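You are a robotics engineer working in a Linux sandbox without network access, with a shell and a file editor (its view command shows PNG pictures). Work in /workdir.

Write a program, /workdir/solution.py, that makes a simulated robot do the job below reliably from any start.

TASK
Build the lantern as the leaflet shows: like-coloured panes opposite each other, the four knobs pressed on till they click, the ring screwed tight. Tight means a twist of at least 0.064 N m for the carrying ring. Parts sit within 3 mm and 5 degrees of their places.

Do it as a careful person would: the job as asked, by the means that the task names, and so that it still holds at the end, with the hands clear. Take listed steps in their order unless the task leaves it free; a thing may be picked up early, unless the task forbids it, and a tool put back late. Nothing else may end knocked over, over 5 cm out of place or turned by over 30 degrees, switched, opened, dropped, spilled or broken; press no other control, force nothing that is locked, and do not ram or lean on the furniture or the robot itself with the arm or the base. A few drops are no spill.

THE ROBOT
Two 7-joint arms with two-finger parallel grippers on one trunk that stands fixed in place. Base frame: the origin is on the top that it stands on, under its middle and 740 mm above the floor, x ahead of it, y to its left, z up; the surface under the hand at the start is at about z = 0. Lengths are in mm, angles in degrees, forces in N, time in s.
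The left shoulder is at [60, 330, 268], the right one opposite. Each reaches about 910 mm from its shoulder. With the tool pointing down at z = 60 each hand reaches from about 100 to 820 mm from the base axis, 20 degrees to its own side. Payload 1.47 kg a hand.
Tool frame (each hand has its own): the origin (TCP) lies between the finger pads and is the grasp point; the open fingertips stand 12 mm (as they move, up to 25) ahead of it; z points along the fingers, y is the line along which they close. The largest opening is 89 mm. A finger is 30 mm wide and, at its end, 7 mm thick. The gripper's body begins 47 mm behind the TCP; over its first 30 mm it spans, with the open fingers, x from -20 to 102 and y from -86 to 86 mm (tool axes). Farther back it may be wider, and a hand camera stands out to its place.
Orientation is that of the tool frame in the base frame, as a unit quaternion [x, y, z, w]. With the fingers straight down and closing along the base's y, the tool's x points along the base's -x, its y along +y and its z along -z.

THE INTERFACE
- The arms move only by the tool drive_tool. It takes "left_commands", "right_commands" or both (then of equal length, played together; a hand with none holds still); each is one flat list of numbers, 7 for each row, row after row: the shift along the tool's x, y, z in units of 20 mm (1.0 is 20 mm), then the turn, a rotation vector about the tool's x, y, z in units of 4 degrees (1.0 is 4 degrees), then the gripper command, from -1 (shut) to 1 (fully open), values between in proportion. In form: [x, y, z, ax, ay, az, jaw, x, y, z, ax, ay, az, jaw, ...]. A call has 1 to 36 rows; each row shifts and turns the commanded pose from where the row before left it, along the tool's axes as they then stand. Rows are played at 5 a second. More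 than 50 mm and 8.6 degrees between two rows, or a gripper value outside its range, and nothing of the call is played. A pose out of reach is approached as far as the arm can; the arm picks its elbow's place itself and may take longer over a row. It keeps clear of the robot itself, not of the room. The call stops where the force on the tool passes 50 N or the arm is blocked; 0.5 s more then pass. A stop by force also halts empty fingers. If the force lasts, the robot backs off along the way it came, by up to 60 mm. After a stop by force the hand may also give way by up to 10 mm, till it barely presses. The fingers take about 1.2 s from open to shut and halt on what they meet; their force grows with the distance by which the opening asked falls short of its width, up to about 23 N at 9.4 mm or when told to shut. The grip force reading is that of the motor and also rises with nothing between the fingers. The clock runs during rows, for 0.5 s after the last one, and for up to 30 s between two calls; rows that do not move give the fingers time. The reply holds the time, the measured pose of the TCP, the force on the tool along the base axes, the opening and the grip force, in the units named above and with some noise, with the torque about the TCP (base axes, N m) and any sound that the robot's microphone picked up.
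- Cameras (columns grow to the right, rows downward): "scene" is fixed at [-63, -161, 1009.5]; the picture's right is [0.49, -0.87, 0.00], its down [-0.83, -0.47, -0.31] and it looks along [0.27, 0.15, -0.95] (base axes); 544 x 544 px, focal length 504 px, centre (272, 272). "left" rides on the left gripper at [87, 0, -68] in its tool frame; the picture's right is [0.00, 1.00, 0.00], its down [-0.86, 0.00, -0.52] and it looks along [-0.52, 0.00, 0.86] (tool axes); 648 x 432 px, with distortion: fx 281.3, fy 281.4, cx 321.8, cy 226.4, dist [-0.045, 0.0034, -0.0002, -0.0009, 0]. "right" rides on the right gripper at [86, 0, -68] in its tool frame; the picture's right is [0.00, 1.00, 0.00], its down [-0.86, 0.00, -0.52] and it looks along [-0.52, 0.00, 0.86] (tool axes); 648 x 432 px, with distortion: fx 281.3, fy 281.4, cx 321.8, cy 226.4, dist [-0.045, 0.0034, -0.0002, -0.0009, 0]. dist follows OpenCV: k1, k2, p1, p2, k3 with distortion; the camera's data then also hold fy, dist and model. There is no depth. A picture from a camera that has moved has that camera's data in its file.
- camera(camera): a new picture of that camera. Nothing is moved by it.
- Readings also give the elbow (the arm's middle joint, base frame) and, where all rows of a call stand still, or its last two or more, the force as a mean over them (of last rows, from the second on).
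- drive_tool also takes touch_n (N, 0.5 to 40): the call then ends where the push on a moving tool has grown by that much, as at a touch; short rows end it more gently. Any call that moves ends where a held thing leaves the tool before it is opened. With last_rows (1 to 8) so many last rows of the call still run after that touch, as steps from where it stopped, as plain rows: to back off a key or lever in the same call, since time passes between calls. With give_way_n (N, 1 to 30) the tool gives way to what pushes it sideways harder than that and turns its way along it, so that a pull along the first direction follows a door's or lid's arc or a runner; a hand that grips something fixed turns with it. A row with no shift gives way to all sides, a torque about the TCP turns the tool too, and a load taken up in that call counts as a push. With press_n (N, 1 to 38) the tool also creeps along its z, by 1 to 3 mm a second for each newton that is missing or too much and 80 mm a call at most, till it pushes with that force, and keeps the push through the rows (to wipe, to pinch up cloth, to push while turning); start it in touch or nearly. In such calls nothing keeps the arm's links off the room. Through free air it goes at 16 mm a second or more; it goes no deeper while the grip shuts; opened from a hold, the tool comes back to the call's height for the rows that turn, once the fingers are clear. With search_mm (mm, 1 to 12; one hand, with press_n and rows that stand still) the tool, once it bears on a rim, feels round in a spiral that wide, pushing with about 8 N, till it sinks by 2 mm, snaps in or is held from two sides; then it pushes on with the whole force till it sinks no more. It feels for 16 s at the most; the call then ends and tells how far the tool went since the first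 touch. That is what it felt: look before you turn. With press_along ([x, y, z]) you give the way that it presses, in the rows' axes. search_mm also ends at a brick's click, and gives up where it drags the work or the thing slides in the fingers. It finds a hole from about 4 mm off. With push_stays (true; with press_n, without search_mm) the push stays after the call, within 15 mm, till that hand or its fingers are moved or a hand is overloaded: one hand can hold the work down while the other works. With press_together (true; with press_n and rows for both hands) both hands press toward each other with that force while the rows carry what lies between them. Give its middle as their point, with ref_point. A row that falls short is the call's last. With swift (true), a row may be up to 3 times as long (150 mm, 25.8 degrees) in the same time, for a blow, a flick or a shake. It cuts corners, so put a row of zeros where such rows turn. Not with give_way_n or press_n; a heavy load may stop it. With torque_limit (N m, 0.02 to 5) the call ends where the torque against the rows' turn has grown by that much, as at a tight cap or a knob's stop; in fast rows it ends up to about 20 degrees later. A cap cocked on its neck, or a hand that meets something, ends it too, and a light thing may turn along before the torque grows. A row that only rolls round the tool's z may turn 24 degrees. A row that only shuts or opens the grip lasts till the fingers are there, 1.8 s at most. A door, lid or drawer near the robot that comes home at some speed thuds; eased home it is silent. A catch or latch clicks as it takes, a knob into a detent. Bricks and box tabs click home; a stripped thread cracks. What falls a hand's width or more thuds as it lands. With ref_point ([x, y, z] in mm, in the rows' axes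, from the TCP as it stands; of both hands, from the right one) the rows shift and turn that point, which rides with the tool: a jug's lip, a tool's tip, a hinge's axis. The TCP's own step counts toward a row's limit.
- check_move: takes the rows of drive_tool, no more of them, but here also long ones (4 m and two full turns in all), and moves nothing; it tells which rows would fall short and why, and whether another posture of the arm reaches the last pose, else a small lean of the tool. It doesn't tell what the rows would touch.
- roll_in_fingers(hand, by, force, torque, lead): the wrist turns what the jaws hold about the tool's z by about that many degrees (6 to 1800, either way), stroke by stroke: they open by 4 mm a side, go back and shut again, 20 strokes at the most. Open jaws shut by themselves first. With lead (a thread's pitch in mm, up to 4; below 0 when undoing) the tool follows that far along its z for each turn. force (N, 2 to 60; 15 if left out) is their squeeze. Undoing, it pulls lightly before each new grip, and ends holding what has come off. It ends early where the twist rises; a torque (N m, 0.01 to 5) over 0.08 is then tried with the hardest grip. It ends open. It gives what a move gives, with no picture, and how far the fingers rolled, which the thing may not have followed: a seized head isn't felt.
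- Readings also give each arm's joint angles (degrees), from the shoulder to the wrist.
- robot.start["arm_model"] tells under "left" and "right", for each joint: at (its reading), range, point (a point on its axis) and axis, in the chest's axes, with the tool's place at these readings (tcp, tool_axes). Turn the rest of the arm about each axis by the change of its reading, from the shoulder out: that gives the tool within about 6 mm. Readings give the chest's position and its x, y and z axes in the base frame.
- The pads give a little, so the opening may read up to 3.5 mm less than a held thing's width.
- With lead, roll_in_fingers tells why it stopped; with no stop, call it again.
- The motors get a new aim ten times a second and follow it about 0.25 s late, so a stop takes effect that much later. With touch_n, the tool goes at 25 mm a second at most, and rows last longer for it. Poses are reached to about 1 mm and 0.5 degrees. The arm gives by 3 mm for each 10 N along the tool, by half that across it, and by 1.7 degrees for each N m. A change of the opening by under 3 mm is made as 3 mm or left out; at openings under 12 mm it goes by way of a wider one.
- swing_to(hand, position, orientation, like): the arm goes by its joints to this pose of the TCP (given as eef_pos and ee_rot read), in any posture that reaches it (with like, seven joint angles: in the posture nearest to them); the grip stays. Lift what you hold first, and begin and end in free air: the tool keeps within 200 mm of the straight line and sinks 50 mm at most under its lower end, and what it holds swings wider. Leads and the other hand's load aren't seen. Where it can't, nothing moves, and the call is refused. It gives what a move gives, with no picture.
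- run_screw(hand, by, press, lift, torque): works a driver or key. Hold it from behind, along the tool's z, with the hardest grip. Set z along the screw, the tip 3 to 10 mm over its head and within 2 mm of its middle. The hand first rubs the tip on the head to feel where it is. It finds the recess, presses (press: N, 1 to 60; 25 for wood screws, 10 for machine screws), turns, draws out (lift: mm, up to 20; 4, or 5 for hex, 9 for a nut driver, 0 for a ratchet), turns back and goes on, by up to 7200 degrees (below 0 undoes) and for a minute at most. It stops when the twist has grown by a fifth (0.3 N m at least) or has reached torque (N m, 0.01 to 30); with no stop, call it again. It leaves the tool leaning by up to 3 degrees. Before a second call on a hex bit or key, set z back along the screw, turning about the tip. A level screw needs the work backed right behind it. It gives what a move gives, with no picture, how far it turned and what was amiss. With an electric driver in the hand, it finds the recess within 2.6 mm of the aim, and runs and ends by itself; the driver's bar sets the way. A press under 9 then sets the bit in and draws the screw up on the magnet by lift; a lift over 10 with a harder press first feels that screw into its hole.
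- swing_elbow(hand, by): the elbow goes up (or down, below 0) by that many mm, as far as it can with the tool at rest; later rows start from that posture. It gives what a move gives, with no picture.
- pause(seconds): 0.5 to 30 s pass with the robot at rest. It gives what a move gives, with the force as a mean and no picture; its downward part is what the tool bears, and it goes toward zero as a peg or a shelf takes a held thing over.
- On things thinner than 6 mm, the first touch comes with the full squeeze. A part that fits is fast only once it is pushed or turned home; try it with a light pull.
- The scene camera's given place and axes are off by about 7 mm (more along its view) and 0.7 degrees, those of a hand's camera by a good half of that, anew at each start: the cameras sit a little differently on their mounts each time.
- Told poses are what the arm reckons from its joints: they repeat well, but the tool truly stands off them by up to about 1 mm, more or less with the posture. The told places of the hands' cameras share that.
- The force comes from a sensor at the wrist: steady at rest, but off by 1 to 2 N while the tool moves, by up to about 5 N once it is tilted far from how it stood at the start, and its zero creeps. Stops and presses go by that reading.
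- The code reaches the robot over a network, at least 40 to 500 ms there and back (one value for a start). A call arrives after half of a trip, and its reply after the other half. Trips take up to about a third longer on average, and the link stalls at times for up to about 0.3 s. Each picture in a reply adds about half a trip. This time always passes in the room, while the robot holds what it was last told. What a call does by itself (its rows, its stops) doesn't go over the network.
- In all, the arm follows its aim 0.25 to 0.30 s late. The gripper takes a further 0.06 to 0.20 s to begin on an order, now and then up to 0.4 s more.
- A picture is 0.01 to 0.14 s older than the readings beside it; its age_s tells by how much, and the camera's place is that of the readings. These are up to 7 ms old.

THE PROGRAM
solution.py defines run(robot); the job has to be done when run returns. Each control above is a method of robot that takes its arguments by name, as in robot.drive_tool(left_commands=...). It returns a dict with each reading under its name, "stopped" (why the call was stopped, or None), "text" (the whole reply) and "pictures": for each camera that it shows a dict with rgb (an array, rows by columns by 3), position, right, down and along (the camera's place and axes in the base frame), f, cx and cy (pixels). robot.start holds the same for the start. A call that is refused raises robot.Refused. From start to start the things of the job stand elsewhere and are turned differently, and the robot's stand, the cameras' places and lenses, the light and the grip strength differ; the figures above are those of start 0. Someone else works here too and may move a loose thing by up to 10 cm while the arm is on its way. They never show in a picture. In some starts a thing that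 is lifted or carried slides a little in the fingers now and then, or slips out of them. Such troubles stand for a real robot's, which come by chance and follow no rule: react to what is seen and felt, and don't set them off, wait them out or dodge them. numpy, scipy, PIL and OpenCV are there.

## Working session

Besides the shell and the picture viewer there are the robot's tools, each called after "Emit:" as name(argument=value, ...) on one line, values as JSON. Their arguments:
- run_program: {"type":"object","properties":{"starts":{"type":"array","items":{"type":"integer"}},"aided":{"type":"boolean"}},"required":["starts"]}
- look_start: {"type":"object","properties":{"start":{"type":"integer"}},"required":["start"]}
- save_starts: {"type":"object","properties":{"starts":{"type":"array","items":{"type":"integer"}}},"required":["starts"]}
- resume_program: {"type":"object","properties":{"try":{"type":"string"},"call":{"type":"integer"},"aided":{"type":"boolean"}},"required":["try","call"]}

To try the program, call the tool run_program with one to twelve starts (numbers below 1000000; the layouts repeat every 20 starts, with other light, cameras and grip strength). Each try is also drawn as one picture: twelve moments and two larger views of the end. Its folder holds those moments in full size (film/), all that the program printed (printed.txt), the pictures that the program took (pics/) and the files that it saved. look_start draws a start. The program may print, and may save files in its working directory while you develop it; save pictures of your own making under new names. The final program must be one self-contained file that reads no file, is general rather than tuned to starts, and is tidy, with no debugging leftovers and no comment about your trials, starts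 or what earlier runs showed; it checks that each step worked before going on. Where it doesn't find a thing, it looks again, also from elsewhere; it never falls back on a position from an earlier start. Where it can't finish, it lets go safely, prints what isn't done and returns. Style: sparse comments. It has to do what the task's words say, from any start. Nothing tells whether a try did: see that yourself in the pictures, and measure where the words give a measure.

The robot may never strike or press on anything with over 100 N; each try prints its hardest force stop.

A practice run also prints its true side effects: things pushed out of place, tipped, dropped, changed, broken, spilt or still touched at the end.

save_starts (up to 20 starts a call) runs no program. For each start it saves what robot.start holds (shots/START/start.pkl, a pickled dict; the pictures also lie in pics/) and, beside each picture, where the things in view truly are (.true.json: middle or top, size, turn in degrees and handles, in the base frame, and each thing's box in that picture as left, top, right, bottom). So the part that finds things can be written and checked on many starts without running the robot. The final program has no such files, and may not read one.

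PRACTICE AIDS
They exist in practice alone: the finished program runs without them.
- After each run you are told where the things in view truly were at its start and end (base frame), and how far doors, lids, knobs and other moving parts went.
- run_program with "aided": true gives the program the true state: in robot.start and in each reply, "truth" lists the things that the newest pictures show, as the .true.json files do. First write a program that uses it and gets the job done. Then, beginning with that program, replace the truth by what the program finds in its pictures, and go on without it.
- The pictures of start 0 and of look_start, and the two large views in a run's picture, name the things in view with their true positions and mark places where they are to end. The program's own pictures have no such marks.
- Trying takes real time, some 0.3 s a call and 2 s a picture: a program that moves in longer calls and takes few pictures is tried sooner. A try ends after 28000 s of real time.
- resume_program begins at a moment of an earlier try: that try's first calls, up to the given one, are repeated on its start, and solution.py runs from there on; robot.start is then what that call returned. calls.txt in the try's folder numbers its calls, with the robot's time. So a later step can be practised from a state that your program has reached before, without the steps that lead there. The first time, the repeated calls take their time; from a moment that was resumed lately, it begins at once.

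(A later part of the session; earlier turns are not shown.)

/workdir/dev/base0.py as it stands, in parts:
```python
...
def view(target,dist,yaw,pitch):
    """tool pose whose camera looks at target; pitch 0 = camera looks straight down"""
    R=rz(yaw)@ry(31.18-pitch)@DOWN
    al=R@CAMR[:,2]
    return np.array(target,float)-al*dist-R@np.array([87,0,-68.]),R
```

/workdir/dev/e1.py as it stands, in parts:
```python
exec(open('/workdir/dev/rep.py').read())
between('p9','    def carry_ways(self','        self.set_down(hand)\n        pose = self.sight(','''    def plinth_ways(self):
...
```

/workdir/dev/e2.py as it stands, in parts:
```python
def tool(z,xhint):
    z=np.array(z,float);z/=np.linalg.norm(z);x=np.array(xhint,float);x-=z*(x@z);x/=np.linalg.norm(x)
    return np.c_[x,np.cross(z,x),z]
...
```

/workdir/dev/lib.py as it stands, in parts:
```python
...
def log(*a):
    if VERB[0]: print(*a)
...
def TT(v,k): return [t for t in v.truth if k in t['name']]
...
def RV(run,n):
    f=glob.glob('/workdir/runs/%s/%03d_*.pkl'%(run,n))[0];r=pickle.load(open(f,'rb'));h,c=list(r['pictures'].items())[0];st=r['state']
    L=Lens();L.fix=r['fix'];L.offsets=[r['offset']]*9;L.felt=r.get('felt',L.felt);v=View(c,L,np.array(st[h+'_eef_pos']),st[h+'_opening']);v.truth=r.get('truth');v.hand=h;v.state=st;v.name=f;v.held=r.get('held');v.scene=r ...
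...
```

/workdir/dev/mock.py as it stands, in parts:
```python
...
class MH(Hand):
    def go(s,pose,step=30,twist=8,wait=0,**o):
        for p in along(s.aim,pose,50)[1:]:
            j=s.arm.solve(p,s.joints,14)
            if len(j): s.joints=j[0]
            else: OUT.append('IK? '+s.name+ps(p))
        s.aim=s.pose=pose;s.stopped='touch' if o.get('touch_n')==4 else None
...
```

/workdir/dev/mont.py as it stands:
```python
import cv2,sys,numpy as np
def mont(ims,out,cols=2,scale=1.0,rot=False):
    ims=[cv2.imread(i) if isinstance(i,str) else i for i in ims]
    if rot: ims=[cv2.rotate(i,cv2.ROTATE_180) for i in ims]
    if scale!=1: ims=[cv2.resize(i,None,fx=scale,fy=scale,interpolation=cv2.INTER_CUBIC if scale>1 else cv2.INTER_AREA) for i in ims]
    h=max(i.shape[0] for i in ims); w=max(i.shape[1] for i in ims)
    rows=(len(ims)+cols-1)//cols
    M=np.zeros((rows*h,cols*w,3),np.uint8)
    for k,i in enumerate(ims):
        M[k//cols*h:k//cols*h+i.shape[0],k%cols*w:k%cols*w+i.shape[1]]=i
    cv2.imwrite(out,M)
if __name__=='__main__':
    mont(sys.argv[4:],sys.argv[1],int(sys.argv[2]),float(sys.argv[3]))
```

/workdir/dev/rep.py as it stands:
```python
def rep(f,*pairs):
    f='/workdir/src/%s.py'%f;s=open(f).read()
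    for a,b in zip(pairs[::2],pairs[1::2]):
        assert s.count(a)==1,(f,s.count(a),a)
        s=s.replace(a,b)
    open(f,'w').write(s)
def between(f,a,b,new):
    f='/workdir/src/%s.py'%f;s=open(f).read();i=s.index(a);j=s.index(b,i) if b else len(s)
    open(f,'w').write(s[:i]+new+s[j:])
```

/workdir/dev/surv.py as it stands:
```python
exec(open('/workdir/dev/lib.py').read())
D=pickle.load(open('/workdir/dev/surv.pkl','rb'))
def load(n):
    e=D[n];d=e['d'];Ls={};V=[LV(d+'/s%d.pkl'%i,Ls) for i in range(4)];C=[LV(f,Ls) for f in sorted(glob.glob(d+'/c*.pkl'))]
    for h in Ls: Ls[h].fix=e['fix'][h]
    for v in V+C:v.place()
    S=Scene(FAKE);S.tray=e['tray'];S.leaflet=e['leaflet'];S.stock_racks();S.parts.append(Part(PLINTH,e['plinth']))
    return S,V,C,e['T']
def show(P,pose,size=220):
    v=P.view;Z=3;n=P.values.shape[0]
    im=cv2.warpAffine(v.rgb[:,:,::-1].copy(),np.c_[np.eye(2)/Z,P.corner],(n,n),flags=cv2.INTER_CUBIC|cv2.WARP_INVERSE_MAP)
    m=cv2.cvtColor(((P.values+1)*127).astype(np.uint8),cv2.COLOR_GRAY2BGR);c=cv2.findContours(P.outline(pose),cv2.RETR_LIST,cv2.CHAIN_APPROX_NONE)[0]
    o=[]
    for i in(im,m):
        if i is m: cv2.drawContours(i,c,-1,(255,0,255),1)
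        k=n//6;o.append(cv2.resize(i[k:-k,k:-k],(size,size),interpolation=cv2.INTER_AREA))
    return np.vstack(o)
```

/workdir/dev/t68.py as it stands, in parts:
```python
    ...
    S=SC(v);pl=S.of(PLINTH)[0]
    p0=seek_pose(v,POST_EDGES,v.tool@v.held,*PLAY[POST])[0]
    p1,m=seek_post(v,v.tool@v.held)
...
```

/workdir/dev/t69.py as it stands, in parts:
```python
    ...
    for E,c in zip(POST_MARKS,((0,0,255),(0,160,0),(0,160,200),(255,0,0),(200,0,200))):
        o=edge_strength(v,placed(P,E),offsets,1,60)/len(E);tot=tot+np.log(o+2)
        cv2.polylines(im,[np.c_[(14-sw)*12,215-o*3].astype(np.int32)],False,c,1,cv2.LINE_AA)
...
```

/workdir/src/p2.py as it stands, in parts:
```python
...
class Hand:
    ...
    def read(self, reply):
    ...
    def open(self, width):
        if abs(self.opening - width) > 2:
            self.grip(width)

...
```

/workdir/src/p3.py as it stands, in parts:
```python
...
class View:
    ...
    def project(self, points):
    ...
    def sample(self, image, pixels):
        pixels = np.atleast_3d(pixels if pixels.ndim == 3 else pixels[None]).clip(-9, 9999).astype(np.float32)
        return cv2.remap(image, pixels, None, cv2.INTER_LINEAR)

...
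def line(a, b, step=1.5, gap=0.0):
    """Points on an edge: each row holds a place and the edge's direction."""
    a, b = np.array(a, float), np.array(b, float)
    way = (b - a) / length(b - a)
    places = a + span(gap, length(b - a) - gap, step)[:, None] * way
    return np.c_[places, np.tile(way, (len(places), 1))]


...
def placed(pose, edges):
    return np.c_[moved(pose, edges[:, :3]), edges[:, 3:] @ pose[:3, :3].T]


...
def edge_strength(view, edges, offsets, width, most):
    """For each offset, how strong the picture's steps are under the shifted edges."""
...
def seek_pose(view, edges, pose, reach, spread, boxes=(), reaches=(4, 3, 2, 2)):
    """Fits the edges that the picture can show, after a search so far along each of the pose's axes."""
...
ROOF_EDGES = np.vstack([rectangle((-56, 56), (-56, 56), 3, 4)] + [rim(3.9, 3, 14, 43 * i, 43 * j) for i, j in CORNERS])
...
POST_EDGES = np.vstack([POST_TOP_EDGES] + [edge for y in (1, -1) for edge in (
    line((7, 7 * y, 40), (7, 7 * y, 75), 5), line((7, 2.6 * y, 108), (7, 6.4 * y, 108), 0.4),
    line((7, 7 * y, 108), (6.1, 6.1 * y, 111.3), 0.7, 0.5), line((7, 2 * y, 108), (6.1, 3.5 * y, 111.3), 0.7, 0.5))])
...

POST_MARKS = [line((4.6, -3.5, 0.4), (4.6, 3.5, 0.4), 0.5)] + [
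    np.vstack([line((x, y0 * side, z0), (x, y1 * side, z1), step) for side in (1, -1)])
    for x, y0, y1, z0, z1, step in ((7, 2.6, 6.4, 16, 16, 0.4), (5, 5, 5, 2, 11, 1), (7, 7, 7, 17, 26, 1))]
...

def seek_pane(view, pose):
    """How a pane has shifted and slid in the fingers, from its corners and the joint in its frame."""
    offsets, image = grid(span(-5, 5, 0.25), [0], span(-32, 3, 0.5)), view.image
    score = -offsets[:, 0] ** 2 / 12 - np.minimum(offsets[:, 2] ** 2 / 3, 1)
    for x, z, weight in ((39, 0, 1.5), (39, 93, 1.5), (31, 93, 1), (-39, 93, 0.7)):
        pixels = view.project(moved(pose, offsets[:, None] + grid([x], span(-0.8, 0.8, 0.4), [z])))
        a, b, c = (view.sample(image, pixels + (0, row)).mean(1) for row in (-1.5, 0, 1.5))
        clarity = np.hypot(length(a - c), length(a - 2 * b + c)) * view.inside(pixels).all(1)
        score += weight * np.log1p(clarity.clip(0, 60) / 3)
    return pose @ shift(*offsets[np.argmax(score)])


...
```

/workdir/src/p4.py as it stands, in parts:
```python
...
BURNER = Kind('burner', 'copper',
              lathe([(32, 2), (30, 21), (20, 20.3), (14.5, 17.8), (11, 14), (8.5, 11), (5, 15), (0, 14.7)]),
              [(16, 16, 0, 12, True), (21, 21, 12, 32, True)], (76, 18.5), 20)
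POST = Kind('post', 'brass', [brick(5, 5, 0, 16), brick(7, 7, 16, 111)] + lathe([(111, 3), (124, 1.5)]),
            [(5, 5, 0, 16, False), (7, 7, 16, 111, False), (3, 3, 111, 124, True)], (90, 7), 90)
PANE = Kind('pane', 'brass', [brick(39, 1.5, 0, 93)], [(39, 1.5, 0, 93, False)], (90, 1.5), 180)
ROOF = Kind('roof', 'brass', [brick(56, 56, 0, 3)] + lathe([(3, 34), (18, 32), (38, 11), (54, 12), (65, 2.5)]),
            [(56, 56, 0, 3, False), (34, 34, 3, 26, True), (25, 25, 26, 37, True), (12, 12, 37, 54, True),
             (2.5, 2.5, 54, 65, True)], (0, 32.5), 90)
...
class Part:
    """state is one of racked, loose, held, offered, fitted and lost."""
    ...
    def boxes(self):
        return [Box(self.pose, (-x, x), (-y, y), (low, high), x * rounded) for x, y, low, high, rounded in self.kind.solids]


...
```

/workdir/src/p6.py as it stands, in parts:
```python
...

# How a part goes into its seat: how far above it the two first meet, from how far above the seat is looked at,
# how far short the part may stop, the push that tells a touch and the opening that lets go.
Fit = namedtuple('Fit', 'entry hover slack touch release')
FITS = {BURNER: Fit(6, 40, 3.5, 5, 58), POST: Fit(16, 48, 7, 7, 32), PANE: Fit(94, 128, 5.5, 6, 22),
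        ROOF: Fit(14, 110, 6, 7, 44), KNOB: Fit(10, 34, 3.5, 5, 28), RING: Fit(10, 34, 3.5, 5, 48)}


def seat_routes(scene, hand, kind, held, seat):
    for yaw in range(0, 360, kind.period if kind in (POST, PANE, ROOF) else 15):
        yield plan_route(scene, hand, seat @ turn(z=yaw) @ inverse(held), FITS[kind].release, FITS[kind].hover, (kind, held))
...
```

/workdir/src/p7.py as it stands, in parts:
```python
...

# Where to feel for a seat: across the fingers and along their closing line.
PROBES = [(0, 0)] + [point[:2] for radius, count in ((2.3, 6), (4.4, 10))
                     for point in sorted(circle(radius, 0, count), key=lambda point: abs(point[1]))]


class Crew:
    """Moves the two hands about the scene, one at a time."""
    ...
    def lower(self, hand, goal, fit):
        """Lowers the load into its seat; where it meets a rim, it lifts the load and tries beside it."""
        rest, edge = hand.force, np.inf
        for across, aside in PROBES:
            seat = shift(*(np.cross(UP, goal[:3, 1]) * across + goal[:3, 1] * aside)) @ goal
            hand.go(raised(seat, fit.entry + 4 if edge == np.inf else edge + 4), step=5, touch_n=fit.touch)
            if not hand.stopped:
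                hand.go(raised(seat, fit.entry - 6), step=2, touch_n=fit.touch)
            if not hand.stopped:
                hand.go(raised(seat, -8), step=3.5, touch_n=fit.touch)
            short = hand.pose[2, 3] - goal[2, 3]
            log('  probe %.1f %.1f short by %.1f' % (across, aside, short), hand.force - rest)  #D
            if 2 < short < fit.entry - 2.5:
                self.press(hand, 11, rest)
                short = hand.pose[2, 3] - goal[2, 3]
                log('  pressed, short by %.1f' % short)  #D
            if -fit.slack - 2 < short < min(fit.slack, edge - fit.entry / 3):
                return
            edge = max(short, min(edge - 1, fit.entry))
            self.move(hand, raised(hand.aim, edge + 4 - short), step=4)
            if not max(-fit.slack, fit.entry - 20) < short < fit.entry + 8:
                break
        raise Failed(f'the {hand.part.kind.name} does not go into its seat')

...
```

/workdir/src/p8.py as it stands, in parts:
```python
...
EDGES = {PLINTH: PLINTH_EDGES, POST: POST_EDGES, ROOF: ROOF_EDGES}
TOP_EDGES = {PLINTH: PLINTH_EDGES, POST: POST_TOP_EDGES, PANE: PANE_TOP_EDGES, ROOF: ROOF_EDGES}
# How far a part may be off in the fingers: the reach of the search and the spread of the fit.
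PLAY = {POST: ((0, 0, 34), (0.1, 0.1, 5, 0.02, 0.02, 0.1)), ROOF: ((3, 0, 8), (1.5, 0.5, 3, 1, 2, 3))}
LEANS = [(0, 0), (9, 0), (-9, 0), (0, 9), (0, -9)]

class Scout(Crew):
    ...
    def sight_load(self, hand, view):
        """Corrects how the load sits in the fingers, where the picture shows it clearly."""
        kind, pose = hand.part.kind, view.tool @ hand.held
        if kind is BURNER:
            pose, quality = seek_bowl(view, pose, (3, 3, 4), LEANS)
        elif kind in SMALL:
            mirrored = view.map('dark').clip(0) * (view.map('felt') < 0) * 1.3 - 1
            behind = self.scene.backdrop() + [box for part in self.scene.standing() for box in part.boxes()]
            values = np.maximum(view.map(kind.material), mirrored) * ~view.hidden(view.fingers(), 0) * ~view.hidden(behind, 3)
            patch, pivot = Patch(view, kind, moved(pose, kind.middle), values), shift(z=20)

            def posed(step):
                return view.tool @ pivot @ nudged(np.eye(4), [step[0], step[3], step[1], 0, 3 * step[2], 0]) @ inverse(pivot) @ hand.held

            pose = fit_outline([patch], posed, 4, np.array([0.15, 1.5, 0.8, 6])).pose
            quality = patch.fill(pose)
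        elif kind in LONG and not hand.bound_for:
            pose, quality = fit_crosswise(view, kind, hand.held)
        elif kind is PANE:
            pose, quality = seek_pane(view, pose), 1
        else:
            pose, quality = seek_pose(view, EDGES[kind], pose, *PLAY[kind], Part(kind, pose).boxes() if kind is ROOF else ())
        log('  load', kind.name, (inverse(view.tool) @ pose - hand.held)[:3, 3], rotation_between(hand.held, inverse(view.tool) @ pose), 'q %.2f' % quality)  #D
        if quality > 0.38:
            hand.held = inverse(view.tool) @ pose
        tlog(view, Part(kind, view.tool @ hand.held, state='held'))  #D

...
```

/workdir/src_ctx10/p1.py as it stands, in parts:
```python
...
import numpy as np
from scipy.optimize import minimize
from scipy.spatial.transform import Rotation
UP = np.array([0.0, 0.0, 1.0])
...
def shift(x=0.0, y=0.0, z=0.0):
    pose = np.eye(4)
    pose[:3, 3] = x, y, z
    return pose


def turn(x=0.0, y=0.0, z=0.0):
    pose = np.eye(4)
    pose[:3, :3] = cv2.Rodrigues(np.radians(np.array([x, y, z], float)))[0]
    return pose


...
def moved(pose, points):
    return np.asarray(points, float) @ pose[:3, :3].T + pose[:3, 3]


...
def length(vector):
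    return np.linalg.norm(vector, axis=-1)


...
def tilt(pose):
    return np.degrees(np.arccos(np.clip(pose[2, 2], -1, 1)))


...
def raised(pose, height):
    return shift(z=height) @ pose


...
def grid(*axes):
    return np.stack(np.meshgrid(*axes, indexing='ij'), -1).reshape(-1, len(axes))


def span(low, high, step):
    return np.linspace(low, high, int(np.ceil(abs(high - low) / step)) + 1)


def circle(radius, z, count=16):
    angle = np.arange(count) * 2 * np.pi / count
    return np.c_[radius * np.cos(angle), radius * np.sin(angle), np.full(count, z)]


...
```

View /workdir/pics/m.png

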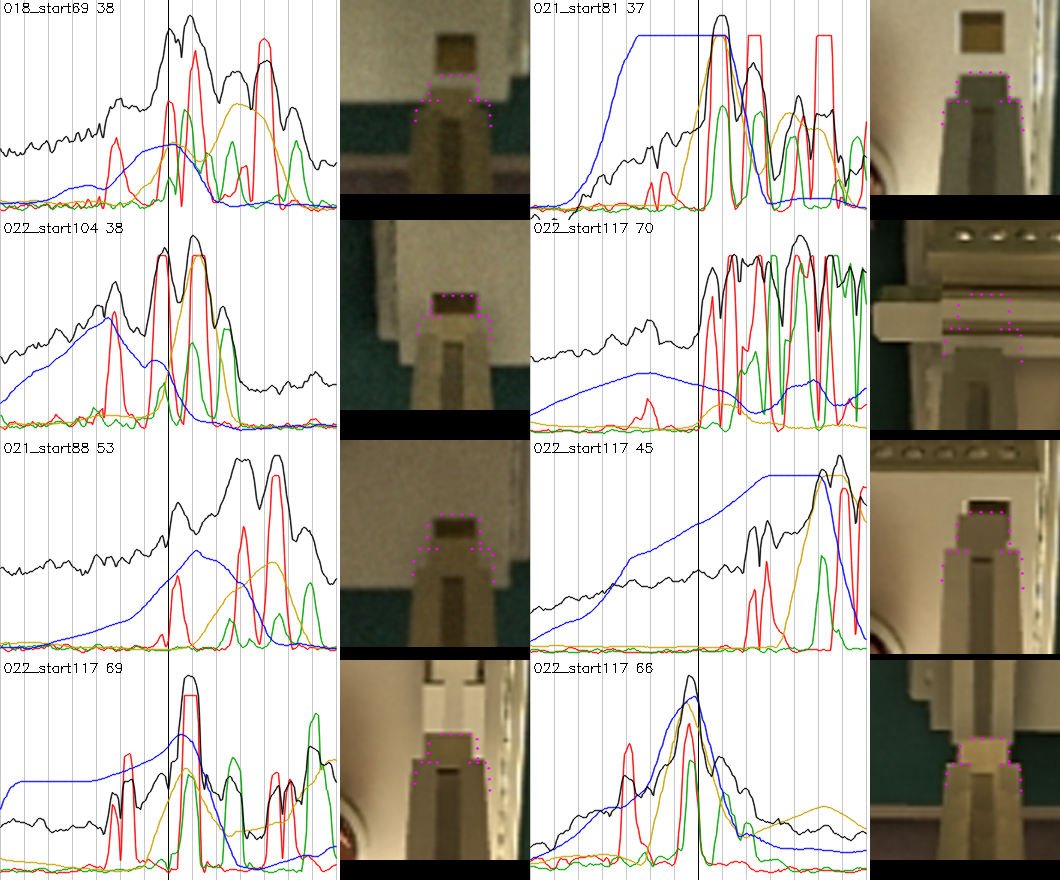

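```bash
cd /workdir; python3 - <<'E'
exec(open('/workdir/dev/rep.py').read())
between('p3','POST_MARKS =','def seek_pane','''POST_MARKS = [np.vstack([line((x, y0 * side, z0), (x, y1 * side, z1), step) for side in (1, -1)]) for x, y0, y1, z0, z1, step in (
    (4.6, 0.2, 3.5, 0.4, 0.4, 0.5), (5, 5, 5, 2, 11, 1), (7, 2.6, 6.4, 16, 16, 0.4), (7, 7, 7, 17, 26, 1), (5, 0.2, 1.2, 16, 16, 0.3))]


def seek_post(view, pose):
    """How a post has slid and swung in the fingers, from its head, its shoulder and its foot; and the share matched."""
    pose, matched = seek_pose(view, POST_EDGES, pose, (0, 0, 34), (0.1, 0.1, 5, 0.02, 0.02, 0.1))
    poses = [pose @ shift(z=100) @ turn(y=swing) @ shift(z=-100) for swing in span(-14, 14, 0.1)]
    offsets = np.array([moved(swung, UP * 8) - moved(pose, UP * 8) for swung in poses])
    score = sum(np.log(edge_strength(view, placed(pose, marks), offsets, 1, 40) / len(marks) + 2) for marks in POST_MARKS)
    foot = np.log(view.sample(view.image, view.project(moved(pose, grid([5], span(-3, 3, 1), span(2.5, 10, 1))) + offsets[:, None])) + 4)
    score -= 12 * foot.std(1).mean(1)
    return poses[np.argmax(score - 0.6 * np.log1p((length(offsets) / 2) ** 2) ** 0.5)], matched


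''')
E
sed -i 's/tot=tot+np.log(o+2)/tot=tot+np.log(o.clip(0,40)+2)/' dev/t69.py
python3 dev/t69.py; python3 dev/t68.py | grep -v "^0[0-9][0-9]_start[0-9]*[lr] "
```

```text
018_start69/034_o tilt 1 swing 0.0 m 0.67 [-1.88  0.5 ] [-1.88  0.5 ]
018_start69/035_o tilt 1 swing 1.0 m 0.83 [-1.09 -1.31] [-2.84 -1.31]
018_start69/041_o tilt 1 swing 0.0 m 0.51 [-0.05 -0.78] [-0.05 -0.78]
021_start81/037_o tilt 0 swing -1.3 m 0.61 [-1.52 -0.57] [ 0.74 -0.57]
021_start81/040_o tilt 1 swing 0.2 m 0.84 [-1.13  0.42] [-1.47  0.42]
021_start85/051_o tilt 1 swing 0.0 m 0.84 [-0.82 -0.59] [-0.82 -0.59]
021_start87/040_o tilt 1 swing -0.3 m 0.77 [-1.08  0.41] [-0.56  0.41]
021_start88/052_o tilt 7 swing -6.2 m 0.58 [-4.28  0.02] [6.52 0.02]
021_start88/053_o tilt 6 swing -5.6 m 0.61 [-2.29  0.52] [7.47 0.52]
022_start104/044_ tilt 1 swing 0.7 m 0.70 [ 2.26 -0.77] [ 1.04 -0.77]
022_start106/045_ tilt 1 swing 0.7 m 0.64 [ 0.78 -0.53] [-0.44 -0.53]
022_start112/045_ tilt 1 swing 0.0 m 0.73 [-0.96 -0.34] [-0.96 -0.34]
022_start112/048_ tilt 1 swing 0.0 m 0.59 [-0.86 -0.58] [-0.86 -0.58]
022_start113/043_ tilt 1 swing 0.1 m 0.48 [ 0.6  -0.12] [ 0.42 -0.12]
022_start117/045_ tilt 11 swing -10.6 m 0.33 [-5.13  0.37] [13.26  0.26]
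022_start117/062_ tilt 1 swing -1.1 m 0.76 [-1.38  1.05] [0.54 1.05]
022_start117/063_ tilt 1 swing -0.7 m 0.67 [-2.75  0.59] [-1.53  0.6 ]
022_start117/064_ tilt 1 swing -0.2 m 0.67 [-2.12  0.12] [-1.77  0.12]
022_start117/065_ tilt 1 swing -0.3 m 0.75 [-2.38  1.64] [-1.85  1.64]
022_start117/066_ tilt 2 swing 0.7 m 0.87 [-1.7  0.4] [-2.92  0.4 ]
022_start117/067_ tilt 1 swing 0.2 m 0.75 [-1.52 -0.27] [-1.87 -0.27]
022_start117/069_ tilt 1 swing -1.7 m 0.65 [-2.82  0.14] [0.14 0.15]
022_start117/070_ tilt 1 swing -8.0 m 0.66 [-1.34  1.4 ] [12.58  1.44]
022_start117/071_ tilt 1 swing -0.1 m 0.71 [-1.7 -0.2] [-1.52 -0.19]
79 [-0.68 -0.07 -0.62 -0.07 -0.18 -0.45] [0.9  0.57 0.56 0.57 0.36 0.79]
```

View /workdir/pics/m.png

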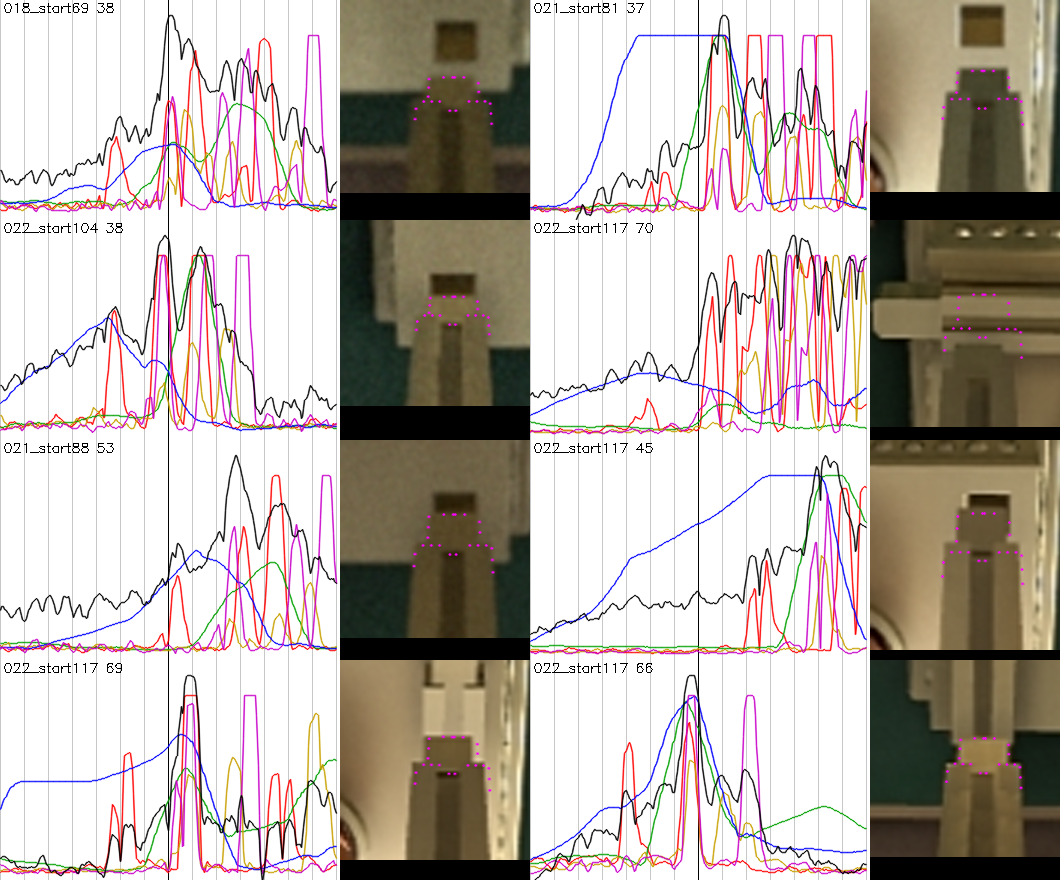

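```bash
cd /workdir; python3 - <<'E'
exec(open('/workdir/dev/rep.py').read())
rep('p3','''    foot = np.log(view.sample(view.image, view.project(moved(pose, grid([5], span(-3, 3, 1), span(2.5, 10, 1))) + offsets[:, None])) + 4)
    score -= 12 * foot.std(1).mean(1)
''','''    for face in (grid([5], span(-3, 3, 1), span(2.5, 10, 1)), grid([7], (-4.5, 4.5), span(19, 35, 1))):
        shades = np.log(view.sample(view.image, view.project(moved(pose, face) + offsets[:, None])) + 4)
        score -= 12 * minimum_filter1d(shades.std(1).mean(1), 13)
''')
rep('p1','from scipy.optimize','from scipy.ndimage import minimum_filter1d\nfrom scipy.optimize')
E
python3 dev/t68.py | awk '{print}' | grep -v "tilt 1 swing -\?0\." | cut -c1-70 | tail -48 | paste - - ; python3 - <<'E'
exec(open('/workdir/dev/lib.py').read())
for f in sorted(glob.glob('runs/023*/*_after.pkl')):
    run=f.split('/')[1];v=RV(run,int(os.path.basename(f)[:3]));P=v.tool@v.held
    p,m=seek_post(v,P);t=min(TT(v,'post'),key=lambda t:length(moved(P,POST.middle)-t['centre']))
    print(f[9:21],'tilt',t['tilt'],'est %.1f'%tilt(p),((moved(p,POST.middle)-t['centre'])@v.tool[:3,:3]).round(1),end=' | ')
E
```

```text
021_start81/037_o tilt 0 swing -2.0 m 0.61 [-1.53 -0.58] [ 1.96 -0.58]	021_start88/052_o tilt 7 swing -6.2 m 0.58 [-4.28  0.02] [6.52 0.02]
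021_start88/053_o tilt 6 swing -5.6 m 0.61 [-2.29  0.52] [7.47 0.52]	022_start117/045_ tilt 11 swing -10.6 m 0.33 [-5.13  0.37] [13.26  0.2
022_start117/062_ tilt 1 swing -1.2 m 0.76 [-1.38  1.05] [0.72 1.05]	022_start117/066_ tilt 2 swing 0.7 m 0.87 [-1.7  0.4] [-2.92  0.4 ]
022_start117/069_ tilt 1 swing -1.7 m 0.65 [-2.82  0.14] [0.14 0.15]	022_start117/070_ tilt 1 swing -1.1 m 0.66 [-1.44  1.32] [0.48 1.32]
018_start65l 4 [-0.85  0.7  -0.24  0.7  -0.35 -0.85]	018_start67l 4 [-1.3  -0.3  -1.26 -0.3  -0.01 -0.62]
018_start68r 4 [-0.87 -0.63  0.05 -0.63 -0.23 -0.95]	018_start69l 2 [-0.73  0.04 -0.46  0.04 -0.19 -1.24]
021_start81l 3 [-1.28  0.05  0.4   0.05  0.15  0.9 ]	021_start83r 1 [-1.7  -0.52 -0.65 -0.52 -0.25 -0.53]
021_start83l 3 [-0.38 -0.47 -0.38 -0.47 -0.32 -0.65]	021_start85r 3 [-0.61 -0.27 -0.2  -0.27 -0.18 -0.71]
021_start87l 3 [-1.01  0.07 -0.55  0.07 -0.47 -1.5 ]	021_start88l 4 [-1.56 -0.16 -1.13 -0.16 -0.19 -0.94]
021_start89r 3 [-1.65 -0.25 -0.84 -0.25 -0.07 -0.88]	021_start89l 1 [-0.06  1.71  0.11  1.71  0.64 -1.05]
021_start90l 4 [-1.26 -0.34 -0.91 -0.34  0.42 -0.82]	021_start96r 1 [-1.04 -0.58 -0.35 -0.58 -0.67 -0.97]
021_start96l 3 [-1.1   0.18 -0.57  0.18  0.28 -0.11]	022_start100r 1 [ 0.65  0.54 -0.22  0.54  0.39  0.34]
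022_start100l 3 [ 0.59 -0.26 -0.05 -0.26 -0.6  -0.47]	022_start102r 2 [ 0.63 -0.93  0.45 -0.93 -0.28 -0.04]
022_start102l 2 [-1.03 -0.17 -0.86 -0.16  0.08 -0.22]	022_start104r 1 [ 0.75  0.26  0.05  0.27 -0.69 -0.14]
022_start104l 2 [ 1.02 -0.27  0.23 -0.27 -0.39 -0.48]	022_start106r 1 [-0.85 -0.49 -0.85 -0.49 -0.48 -0.05]
022_start106l 2 [ 0.37 -0.37  0.28 -0.37 -0.29 -0.33]	022_start111l 4 [ 0.21  0.49  0.08  0.49 -0.13  0.03]
022_start112r 1 [ 0.16  0.87 -0.02  0.87 -1.08 -0.7 ]	022_start112l 1 [-0.45  0.4  -0.45  0.4   0.37  0.25]
022_start113l 3 [ 0.06 -0.02 -0.18 -0.01 -0.45  0.17]	022_start117l 5 [-1.88 -0.06 -0.87 -0.06 -0.31 -0.34]
023_start117l 1 [-1.67 -0.09 -0.45 -0.09 -0.34 -0.03]	023_start14l 1 [-0.45  0.35 -0.45  0.35  0.06  0.14]
023_start15l 1 [-0.44 -0.38 -0.44 -0.38  0.02  0.52]	023_start18l 1 [-0.67  0.07 -0.67  0.07 -0.43  0.14]
023_start19r 1 [-0.72  0.31 -0.9   0.31 -0.34 -0.56]	023_start20l 1 [ 0.34 -0.51 -0.01 -0.51  0.05  0.04]
023_start21l 1 [ 0.31 -0.34  0.31 -0.34 -0.79  0.04]	023_start25r 1 [-0.62  0.5  -0.97  0.49 -0.19 -0.18]
79 [-0.68 -0.07 -0.4  -0.07 -0.18 -0.45] [0.9  0.57 0.66 0.57 0.36 0.7	
start117/032 tilt 4 est 3.6 [ 0.8 -0.2 -1.6] | start14/028_ tilt 5 est 3.6 [ 1.9  0.1 -3.8] | start15/027_ tilt 1 est 0.8 [-0.4 -0.6  0.8] | start15/029_ tilt 1 est 0.7 [-0.4 -0.4 -1. ] | start15/031_ tilt 1 est 0.8 [-0.6 -0.4  0.4] | start15/033_ tilt 3 est 1.8 [ 0.6  0.1 -2. ] | start15/035_ tilt 3 est 2.5 [ 1.3 -0.6 -2.5] | start18/028_ tilt 1 est 1.2 [ 0.8 -0.1 -0.6] | start18/030_ tilt 2 est 1.6 [ 0.8 -0.1 -0.8] | start18/032_ tilt 7 est 5.5 [ 1.5 -0.3 -3.3] | start19/031_ tilt 1 est 1.1 [1.1 0.1 1.2] | start19/033_ tilt 1 est 0.9 [ 0.4 -0.1  0.3] | start19/035_ tilt 1 est 1.3 [ 0.9 -0.6  0.3] | start19/037_ tilt 0 est 0.9 [ 0.5 -0.4  1. ] | start19/039_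 tilt 1 est 1.0 [ 1.9  0.1 -1. ] | start20/028_ tilt 2 est 2.3 [-1.3  0.3  1. ] | start20/030_ tilt 4 est 3.8 [-2.7 -0.8  2.5] | start21/032_ tilt 1 est 0.2 [ 1.   0.4 -0.3] | start21/034_ tilt 1 est 0.5 [ 1.7  0.8 -1.1] | start21/036_ tilt 1 est 0.4 [ 1.7  0.4 -1.1] | start21/038_ tilt 1 est 0.9 [ 1.1  0.4 -0.4] | start21/039_ tilt 0 est 0.5 [ 1.2  0.3 -0. ] | start25/036_ tilt 2 est 1.5 [-0.5 -1.1 -1. ] | start25/038_ tilt 2 est 1.9 [-1.  -0.6  0.6] | start25/040_ tilt 2 est 1.6 [-1.9 -0.2  1.1] | start25/042_ tilt 2 est 1.1 [-1.3 -0.6  1. ] | start25/044_ tilt 2 est 1.3 [-1.6 -0.8  2.1] | 
```

```bash
cd /workdir; python3 - <<'E'
exec(open('/workdir/dev/rep.py').read())
between('p3','def seek_post','def seek_pane','''def seek_post(view, pose):
    """How a post has shifted, slid and swung in the fingers, from its head and its foot; and the share matched."""
    slid, matched = seek_pose(view, POST_EDGES, pose, (0, 0, 34), (0.1, 0.1, 5, 0.02, 0.02, 0.1))
    poses = [slid @ shift(z=109) @ turn(y=swing) @ shift(z=-109) for swing in span(-13, 13, 0.1)]
    offsets = np.array([moved(swung, UP * 8) - moved(slid, UP * 8) for swung in poses])
    score = sum(np.log(edge_strength(view, placed(slid, marks), offsets, 1, 40) / len(marks) + 2) for marks in POST_MARKS)
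    for face in (grid([5], span(-3, 3, 1), span(2.5, 10, 1)), grid([7], (-4.5, 4.5), span(19, 35, 1))):
        shades = np.log(view.sample(view.image, view.project(moved(slid, face) + offsets[:, None])) + 4)
        score -= 12 * minimum_filter1d(shades.std(1).mean(1), 13)
    ends = [(7, 0, 109), (5, 0, 8)]
    seen = view.project(moved(poses[np.argmax(score - 0.6 * np.log1p((length(offsets) / 2) ** 2) ** 0.5)], ends))

    def posed(step):
        return pose @ shift(step[0], 0, 80 + step[1]) @ turn(y=step[2]) @ shift(z=-80)

    # The picture leaves one freedom: of the motions that explain it, the smallest is taken.
    def misfit(step):
        error = view.project(moved(posed(step), ends)) - seen
        return 4 * np.sum(error[:, 1] ** 2) + step[0] ** 2 + 2 * np.log1p((step[1:] / 0.7) ** 2).sum()

    return posed(minimize(misfit, np.zeros(3), method='Powell').x), matched


''')
E
python3 dev/t68.py | grep -v "tilt 1 swing -\?0\." | cut -c1-75 | grep -v "^0[0-9][0-9]_start[0-9]*[lr] [12]" | paste - - ; cat > dev/t70.py <<'E'
exec(open('/workdir/dev/lib.py').read())
for f in sorted(glob.glob('runs/023*/*_after.pkl')):
    run=f.split('/')[1];v=RV(run,int(os.path.basename(f)[:3]));P=v.tool@v.held
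    p,m=seek_post(v,P);t=min(TT(v,'post'),key=lambda t:length(moved(P,POST.middle)-t['centre']))
    print(f[14:21],t['tilt'],'%.1f'%tilt(p),((moved(p,POST.middle)-t['centre'])@v.tool[:3,:3]).round(1)[::2],end=' | ')
E
python3 dev/t70.py
```

```text
021_start81/037_o tilt 0 swing -2.2 m 0.61 [-1.52 -0.57] [ 1.54 -0.58]	021_start88/052_o tilt 7 swing -6.4 m 0.58 [-4.28  0.02] [6.07 0.  ]
021_start88/053_o tilt 6 swing -5.9 m 0.61 [-2.32  0.46] [6.8  0.39]	022_start117/045_ tilt 11 swing -12.5 m 0.33 [-5.09  0.43] [12.05  0.37]
022_start117/062_ tilt 1 swing -1.1 m 0.76 [-1.38  1.05] [0.49 1.06]	022_start117/066_ tilt 2 swing 0.6 m 0.87 [-1.7  0.4] [-2.62  0.49]
022_start117/069_ tilt 1 swing -1.7 m 0.65 [-2.87  0.08] [-0.36  0.04]	018_start65l 4 [-0.85  0.7  -0.12  0.68 -0.35 -0.85]
018_start67l 4 [-1.3  -0.3  -1.08 -0.32 -0.01 -0.62]	018_start68r 4 [-0.86 -0.64  0.25 -0.59 -0.24 -0.95]
021_start81l 3 [-1.28  0.04  0.32  0.02  0.15  0.9 ]	021_start83l 3 [-0.38 -0.47 -0.2  -0.44 -0.32 -0.65]
021_start85r 3 [-0.61 -0.27 -0.06 -0.26 -0.18 -0.71]	021_start87l 3 [-1.01  0.07 -0.24  0.12 -0.47 -1.5 ]
021_start88l 4 [-1.56 -0.17 -0.89 -0.12 -0.19 -0.94]	021_start89r 3 [-1.65 -0.25 -0.66 -0.17 -0.07 -0.88]
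021_start90l 4 [-1.26 -0.34 -0.84 -0.3   0.42 -0.82]	021_start96l 3 [-1.1   0.18 -0.38  0.16  0.28 -0.11]
022_start100l 3 [ 0.59 -0.25  0.27 -0.24 -0.59 -0.47]	022_start111l 4 [ 0.21  0.49  0.19  0.54 -0.13  0.03]
022_start113l 3 [ 0.06 -0.02 -0.01 -0.07 -0.45  0.17]	022_start117l 5 [-1.89 -0.05 -0.94 -0.11 -0.3  -0.34]
79 [-0.69 -0.07 -0.29 -0.06 -0.18 -0.45] [0.9  0.57 0.67 0.56 0.36 0.79]	
117/032 4 4.1 [-0.6  0.1] | 14/028_ 5 4.1 [ 0.7 -2.3] | 15/027_ 1 0.7 [-0.1  0.5] | 15/029_ 1 1.0 [-1.  -0.1] | 15/031_ 1 0.9 [-1.3  1.2] | 15/033_ 3 2.0 [-0.1 -1.1] | 15/035_ 3 2.8 [ 0.5 -1.4] | 18/028_ 1 1.6 [-0.2  0.7] | 18/030_ 2 2.0 [-0.5  0.7] | 18/032_ 7 6.4 [-0.4 -0.9] | 19/031_ 1 1.0 [1.3 1. ] | 19/033_ 1 1.1 [-0.1  1. ] | 19/035_ 1 1.4 [0.5 0.8] | 19/037_ 0 0.9 [0.  1.5] | 19/039_ 1 0.9 [ 1.8 -0.9] | 20/028_ 2 1.7 [-2.   1.7] | 20/030_ 4 3.6 [-2.5  2. ] | 21/032_ 1 0.3 [0.7 0. ] | 21/034_ 1 0.6 [ 1.6 -0.9] | 21/036_ 1 0.4 [ 1.6 -0.9] | 21/038_ 1 0.7 [0.8 0. ] | 21/039_ 0 0.3 [0.8 0.3] | 25/036_ 2 1.9 [-1.3 -0.1] | 25/038_ 2 2.0 [-1.5  1.1] | 25/040_ 2 0.8 [-2.8  2.1] | 25/042_ 2 0.7 [-2.   1.6] | 25/044_ 2 0.9 [-2.1  2.5] | 
```

```bash
cd /workdir; python3 - <<'E'
exec(open('/workdir/dev/rep.py').read())
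rep('p8','''# How far a part may be off in the fingers: the reach of the search and the spread of the fit.
PLAY = {POST: ((0, 0, 34), (0.1, 0.1, 5, 0.02, 0.02, 0.1)), ROOF: ((3, 0, 8), (1.5, 0.5, 3, 1, 2, 3))}
''','','''        else:
            pose, quality = seek_pose(view, EDGES[kind], pose, *PLAY[kind], Part(kind, pose).boxes() if kind is ROOF else ())
''','''        elif kind is POST:
            pose, quality = seek_post(view, pose)
        else:
            pose, quality = seek_pose(view, ROOF_EDGES, pose, (3, 0, 8), (1.5, 0.5, 3, 1, 2, 3), Part(kind, pose).boxes())
''','if quality > 0.38:','if quality > (0.3 if kind is POST else 0.38):')
rep('p6','''# How a part goes into its seat: how far above it the two first meet, from how far above the seat is looked at,
# how far short the part may stop, the push that tells a touch and the opening that lets go.
Fit = namedtuple('Fit', 'entry hover slack touch release')
FITS = {BURNER: Fit(6, 40, 3.5, 5, 58), POST: Fit(16, 48, 7, 7, 32), PANE: Fit(94, 128, 5.5, 6, 22),
''','''# How a part goes into its seat: how far above it the two first meet, from how far above the seat is looked at,
# how far short the part may stop, the push that tells a touch, the opening that lets go, and where the seat is
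# felt for, across the fingers and along their closing line. A post swings in the fingers with every touch.
Fit = namedtuple('Fit', 'entry hover slack touch release probes', defaults=[
    [(0, 0)] + [point[:2] for radius, count in ((2.3, 6), (4.4, 10))
                for point in sorted(circle(radius, 0, count), key=lambda point: abs(point[1]))]])
FITS = {BURNER: Fit(6, 40, 3.5, 5, 58), PANE: Fit(94, 128, 5.5, 6, 22),
        POST: Fit(16, 48, 7, 5, 32, [(0, 0), (-1.8, 0), (1.8, 0), (0, 1.8), (0, -1.8)]),
''')
rep('p7','''# Where to feel for a seat: across the fingers and along their closing line.
PROBES = [(0, 0)] + [point[:2] for radius, count in ((2.3, 6), (4.4, 10))
                     for point in sorted(circle(radius, 0, count), key=lambda point: abs(point[1]))]


''','','in PROBES:','in fit.probes:','''                hand.go(raised(seat, fit.entry - 6), step=2, touch_n=fit.touch)
''','''                seat = shift(*0.8 * (hand.aim - hand.pose)[:2, 3]) @ seat
                hand.go(raised(seat, fit.entry + 3), wait=1, touch_n=fit.touch)
            if not hand.stopped:
                hand.go(raised(seat, fit.entry - 6), step=1.5, touch_n=fit.touch)
''')
E
grep -n "FITS\[POST\]" src/*.py; sed -i 's/\*PLAY\[POST\]/(0,0,34),(.1,.1,5,.02,.02,.1)/' dev/t68.py; timeout 550 python3 dev/mock.py 2 5 2>&1 | tail -12 | cut -c1-200
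```

```text
src/p8.py:306:            self.lower(hand, route.goal, FITS[POST])
Traceback (most recent call last):
  File "/workdir/dev/mock.py", line 56, in <module>
    try: J.build();r='OK'
         ~~~~~~~^^
  File "/workdir/src/p9.py", line 347, in build
    step[0](*step[1:])
    ~~~~~~~^^^^^^^^^^^
  File "/workdir/dev/mock.py", line 26, in survey
    S,V,C,T=load(s.n)
            ~~~~^^^^^
  File "<string>", line 4, in load
KeyError: 2
```

```bash
cd /workdir; for r in 022_start102 022_start104 023_start21; do grep -B7 -A1 "FAILED the plinth" runs/$r/log.txt | cut -c1-190 | head -20; echo; done
```

```text
  168.6 r [189.9 139.   75.3] e [0.2 0.4 0.7] F [ 0.3 -0.2 -0.1] Tz 0.01 op 54.9 {'touch_n': 5}
  170.8 r [189.9 138.8  75.3] e [0.2 0.2 0.7] F [ 0.4 -0.2  1. ] Tz -0.04 op 40.5 
  171.8 r [189.9 138.8  75.3] e [0.2 0.2 0.7] F [ 0.2 -0.2  0.1] Tz -0.02 op 40.5 
  way (189.9 138.8 14.0 | yaw 64.4 tilt 0.0 dir -171) (254.2 121.9 14.0 | yaw 77.6 tilt 0.0 dir -97) (259.9 117.9 14.0 | yaw 90.8 tilt 0.0 dir -91)
  173.4 r [189.9 138.8  75.3] e [-0.1  0.  -2. ] F [ 1.   2.3 -4.9] Tz -0.06 op 40.5 
  176.6 r [254.  122.4  75.4] e [-0.3  0.5 -1.9] F [-1.   1.  -6.2] Tz -0.02 op 40.5 
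  178.2 r [257.3 121.3  79.6] e [-2.7  3.4  2.3] F [ 0.3 -0.3  0. ] Tz 0.01 op 0.0  stopped in row 3 (right hand): the held thing left the tool
FAILED the plinth slipped
STEP search plinth @132
--
  206.5 r [254.9 122.8  75.2] e [-0.2 -0.3  0.6] F [ 0.1 -0.1  0.1] Tz 0.02 op 54.9 {'touch_n': 5}
  208.1 r [254.7 122.7  75.2] e [-0.4 -0.4  0.6] F [ 0.  -4.3  2.1] Tz 0.0 op 40.5 
  209.1 r [254.7 122.7  75.2] e [-0.4 -0.4  0.6] F [ 0.4 -4.6  1.1] Tz -0.07 op 40.5 
  way (255.2 123.3 14.0 | yaw 78.8 tilt 0.0 dir 83) (257.6 120.6 14.0 | yaw 84.8 tilt 0.0 dir -94) (259.9 117.9 14.0 | yaw 90.8 tilt 0.0 dir -91)
  210.7 r [254.5 122.8  75.2] e [-0.3 -0.8 -2. ] F [ 1.9 -2.2 -5.6] Tz -0.06 op 40.5 
  212.1 r [256.3 120.7  75.4] e [-0.8 -0.1 -1.8] F [ 0.   0.1 -8.5] Tz -0.09 op 40.5 
  213.4 r [258.8 119.7  79.8] e [-0.6  1.7  2.6] F [0.3 0.7 0.9] Tz 0.01 op 26.1  stopped in row 3 (right hand): the held thing left the tool
FAILED the plinth slipped
STEP search plinth @132

  147.2 r [232.6 162.2  74.6] e [0.7 0.1 0.2] F [-0.1 -0.2  0.4] Tz 0.02 op 54.0 {'touch_n': 5}
  149.3 r [232.4 162.5  74.9] e [0.5 0.4 0.5] F [-0.3  0.1  0.5] Tz 0.11 op 40.5 
  150.2 r [232.4 162.5  74.9] e [0.5 0.4 0.5] F [0.5 0.3 0.3] Tz 0.09 op 40.5 
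  way (231.9 162.3 14.0 | yaw 37.2 tilt 0.0 dir 110) (262.5 157.3 14.0 | yaw 19.5 tilt 0.0 dir -58) (293.1 152.3 14.0 | yaw 1.7 tilt 0.0 dir -67)
  151.7 r [232.4 162.5  74.9] e [-0.  -0.1 -2.1] F [-1.7 -0.5 -5.2] Tz -0.03 op 40.5 
  154.0 r [263.4 158.   75.5] e [ 0.3  0.6 -1.5] F [-1.3 -0.3 -5.5] Tz 0.0 op 40.5 
  155.6 r [275.5 157.   79.7] e [-18.2   4.8   2.6] F [ 0.  -0.2 -0.1] Tz 0.02 op 0.0  stopped in row 4 (right hand): the held thing left the tool
FAILED the plinth slipped
STEP search plinth @136

  142.7 r [226.5 158.   74.4] e [0.7 0.3 0.2] F [-0.4  0.4 -0.3] Tz 0.01 op 54.9 {'touch_n': 5}
  144.7 r [226.5 158.1  74.5] e [0.7 0.4 0.3] F [-0.9  0.6 -0.3] Tz 0.07 op 40.3 
  145.5 r [226.6 158.1  74.5] e [0.8 0.4 0.3] F [-0.6 -0.3  0.6] Tz -0.11 op 40.3 
  way (225.9 157.7 14.0 | yaw 46.4 tilt 0.0 dir 4) (285.7 136.5 14.0 | yaw 68.8 tilt 0.0 dir -124) (289.5 136.9 14.0 | yaw 91.3 tilt 0.0 dir -113)
  146.8 r [226.6 158.1  74.5] e [-0.1 -0.1 -2.3] F [-2.   1.9 -6.9] Tz -0.11 op 40.3 
  149.7 r [286.1 137.5  75.6] e [-0.2  0.3 -1.2] F [-2.8  0.4 -5.5] Tz -0.01 op 40.3 
  152.0 r [293.  139.   79.8] e [3.3 1.2 3. ] F [ 0.2 -0.1 -0.2] Tz 0.0 op 0.0  stopped in row 9 (right hand): the held thing left the tool
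FAILED the plinth slipped
STEP search
```

```bash
cd /workdir; sed -n 1,62p dev/mock.py | cut -c1-220
```

```text
# dry run of the planning on the surveyed layouts: python3 dev/mock.py [-v] n...
exec(open('/workdir/dev/surv.py').read())
SCENE=[None];KN={k.name:k for k in SMALL};OUT=[]
def log(*a):
    s=' '.join(map(str,a))
    if VERB[0]: print(s)
    if s.startswith(("FAILED","SITE","TIDY","  way")): OUT.append(s[:60] if s[0]!=" " else "h="+s.split()[3])
class MH(Hand):
    def go(s,pose,step=30,twist=8,wait=0,**o):
        for p in along(s.aim,pose,50)[1:]:
            j=s.arm.solve(p,s.joints,14)
            if len(j): s.joints=j[0]
            else: OUT.append('IK? '+s.name+ps(p))
        s.aim=s.pose=pose;s.stopped='touch' if o.get('touch_n')==4 else None
    def drive(s,rows,**o): s.heard='snap'
    def can_go(s,*p): return True
    def grip(s,w): s.opening=w if w else s.expect
    def swing(s,j,pose=None): s.stopped=None;s.aim=s.pose=s.arm.forward(j)[0][0] if pose is None else pose;s.joints=j;s.swings+=1;return True
    def look(s,tag=''):
        class V: origin=moved(s.pose,CAMERA[:3,3]);tool=s.pose
        return V
    swings=0;expect=0
Hand=MH
class MJ(Job):
    def survey(s):
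        S,V,C,T=load(s.n)
        for k,p,l in pickle.load(open('/workdir/dev/found.pkl','rb'))[s.n]:
            S.parts.append(Part(KN[k],p));S.parts[-1].leaning=l
        s.scene.tray,s.scene.leaflet,s.scene.parts=S.tray,S.leaflet,S.parts
        for p in S.of(PANE)[:2]: p.red=True
        s.plinth=S.of(PLINTH)[0];s.surveyed=True
    def inspect(s,p): s.views_of(p.middle,2);p.inspected=True
    def sight(s,v,part,pose): return s.site if part is s.plinth and s.carried else pose
    carried=False
    def set_down(s,h): Job.set_down(s,h);s.carried=True
    def sight_load(s,*a): pass
    sight_lantern=confirm=sight_load
    def reach(s,route,part):
        route.hand.expect=route.grasp.width
        if part.kind in SMALL and part.state!='fitted': OUT.append('%s%s%.0f'%(route.hand.name[0].upper(),part.kind.name[0],route.cost))
        return Job.reach(s,route,part)
    def lower(s,h,goal,fit): h.go(goal);h.heard='';OUT.append('>') if h.part.kind in SMALL else None
    def lay_down(s,h,t):
        p=h.part;up=p.upright;Job.lay_down(s,h,t);m=p.middle;k=p.kind;sl,ht=(0,k.half[2]) if up else k.lying
        p.pose=k.pose((*m[:2],s.scene.level(m)+ht),heading(p.pose[:3,2]),sl);OUT.append('(%.0f,%.0f)'%tuple(m[:2]))
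    def stroke(s,h,r,m): h.go(h.aim@turn(z=m/2));h.go(h.aim@turn(z=m/2));return m,s.seats[-1].turned>1500
    def search(s,p): p.sought=True
if __name__=='__main__':
  a=sys.argv[1:]
  if '-v' in a: VERB[0]=1;a.remove('-v')
  for n in [int(x) for x in a] or sorted(D):
    class RB:
        start=pickle.load(open('/workdir/shots/%d/start.pkl'%(n%20),'rb'))
        class Refused(Exception): pass
    J=MJ(RB);J.n=n;OUT.clear();t0=time.time()
    try: J.build();r='OK'
    except Failed as e: r='FAIL %s: %s'%(e,J.undone())
    J.finish()
    print(n,r,'%.0fs'%(time.time()-t0),'swings',sum(h.swings for h in J.hands),' '.join(OUT)[:900],flush=True)
```

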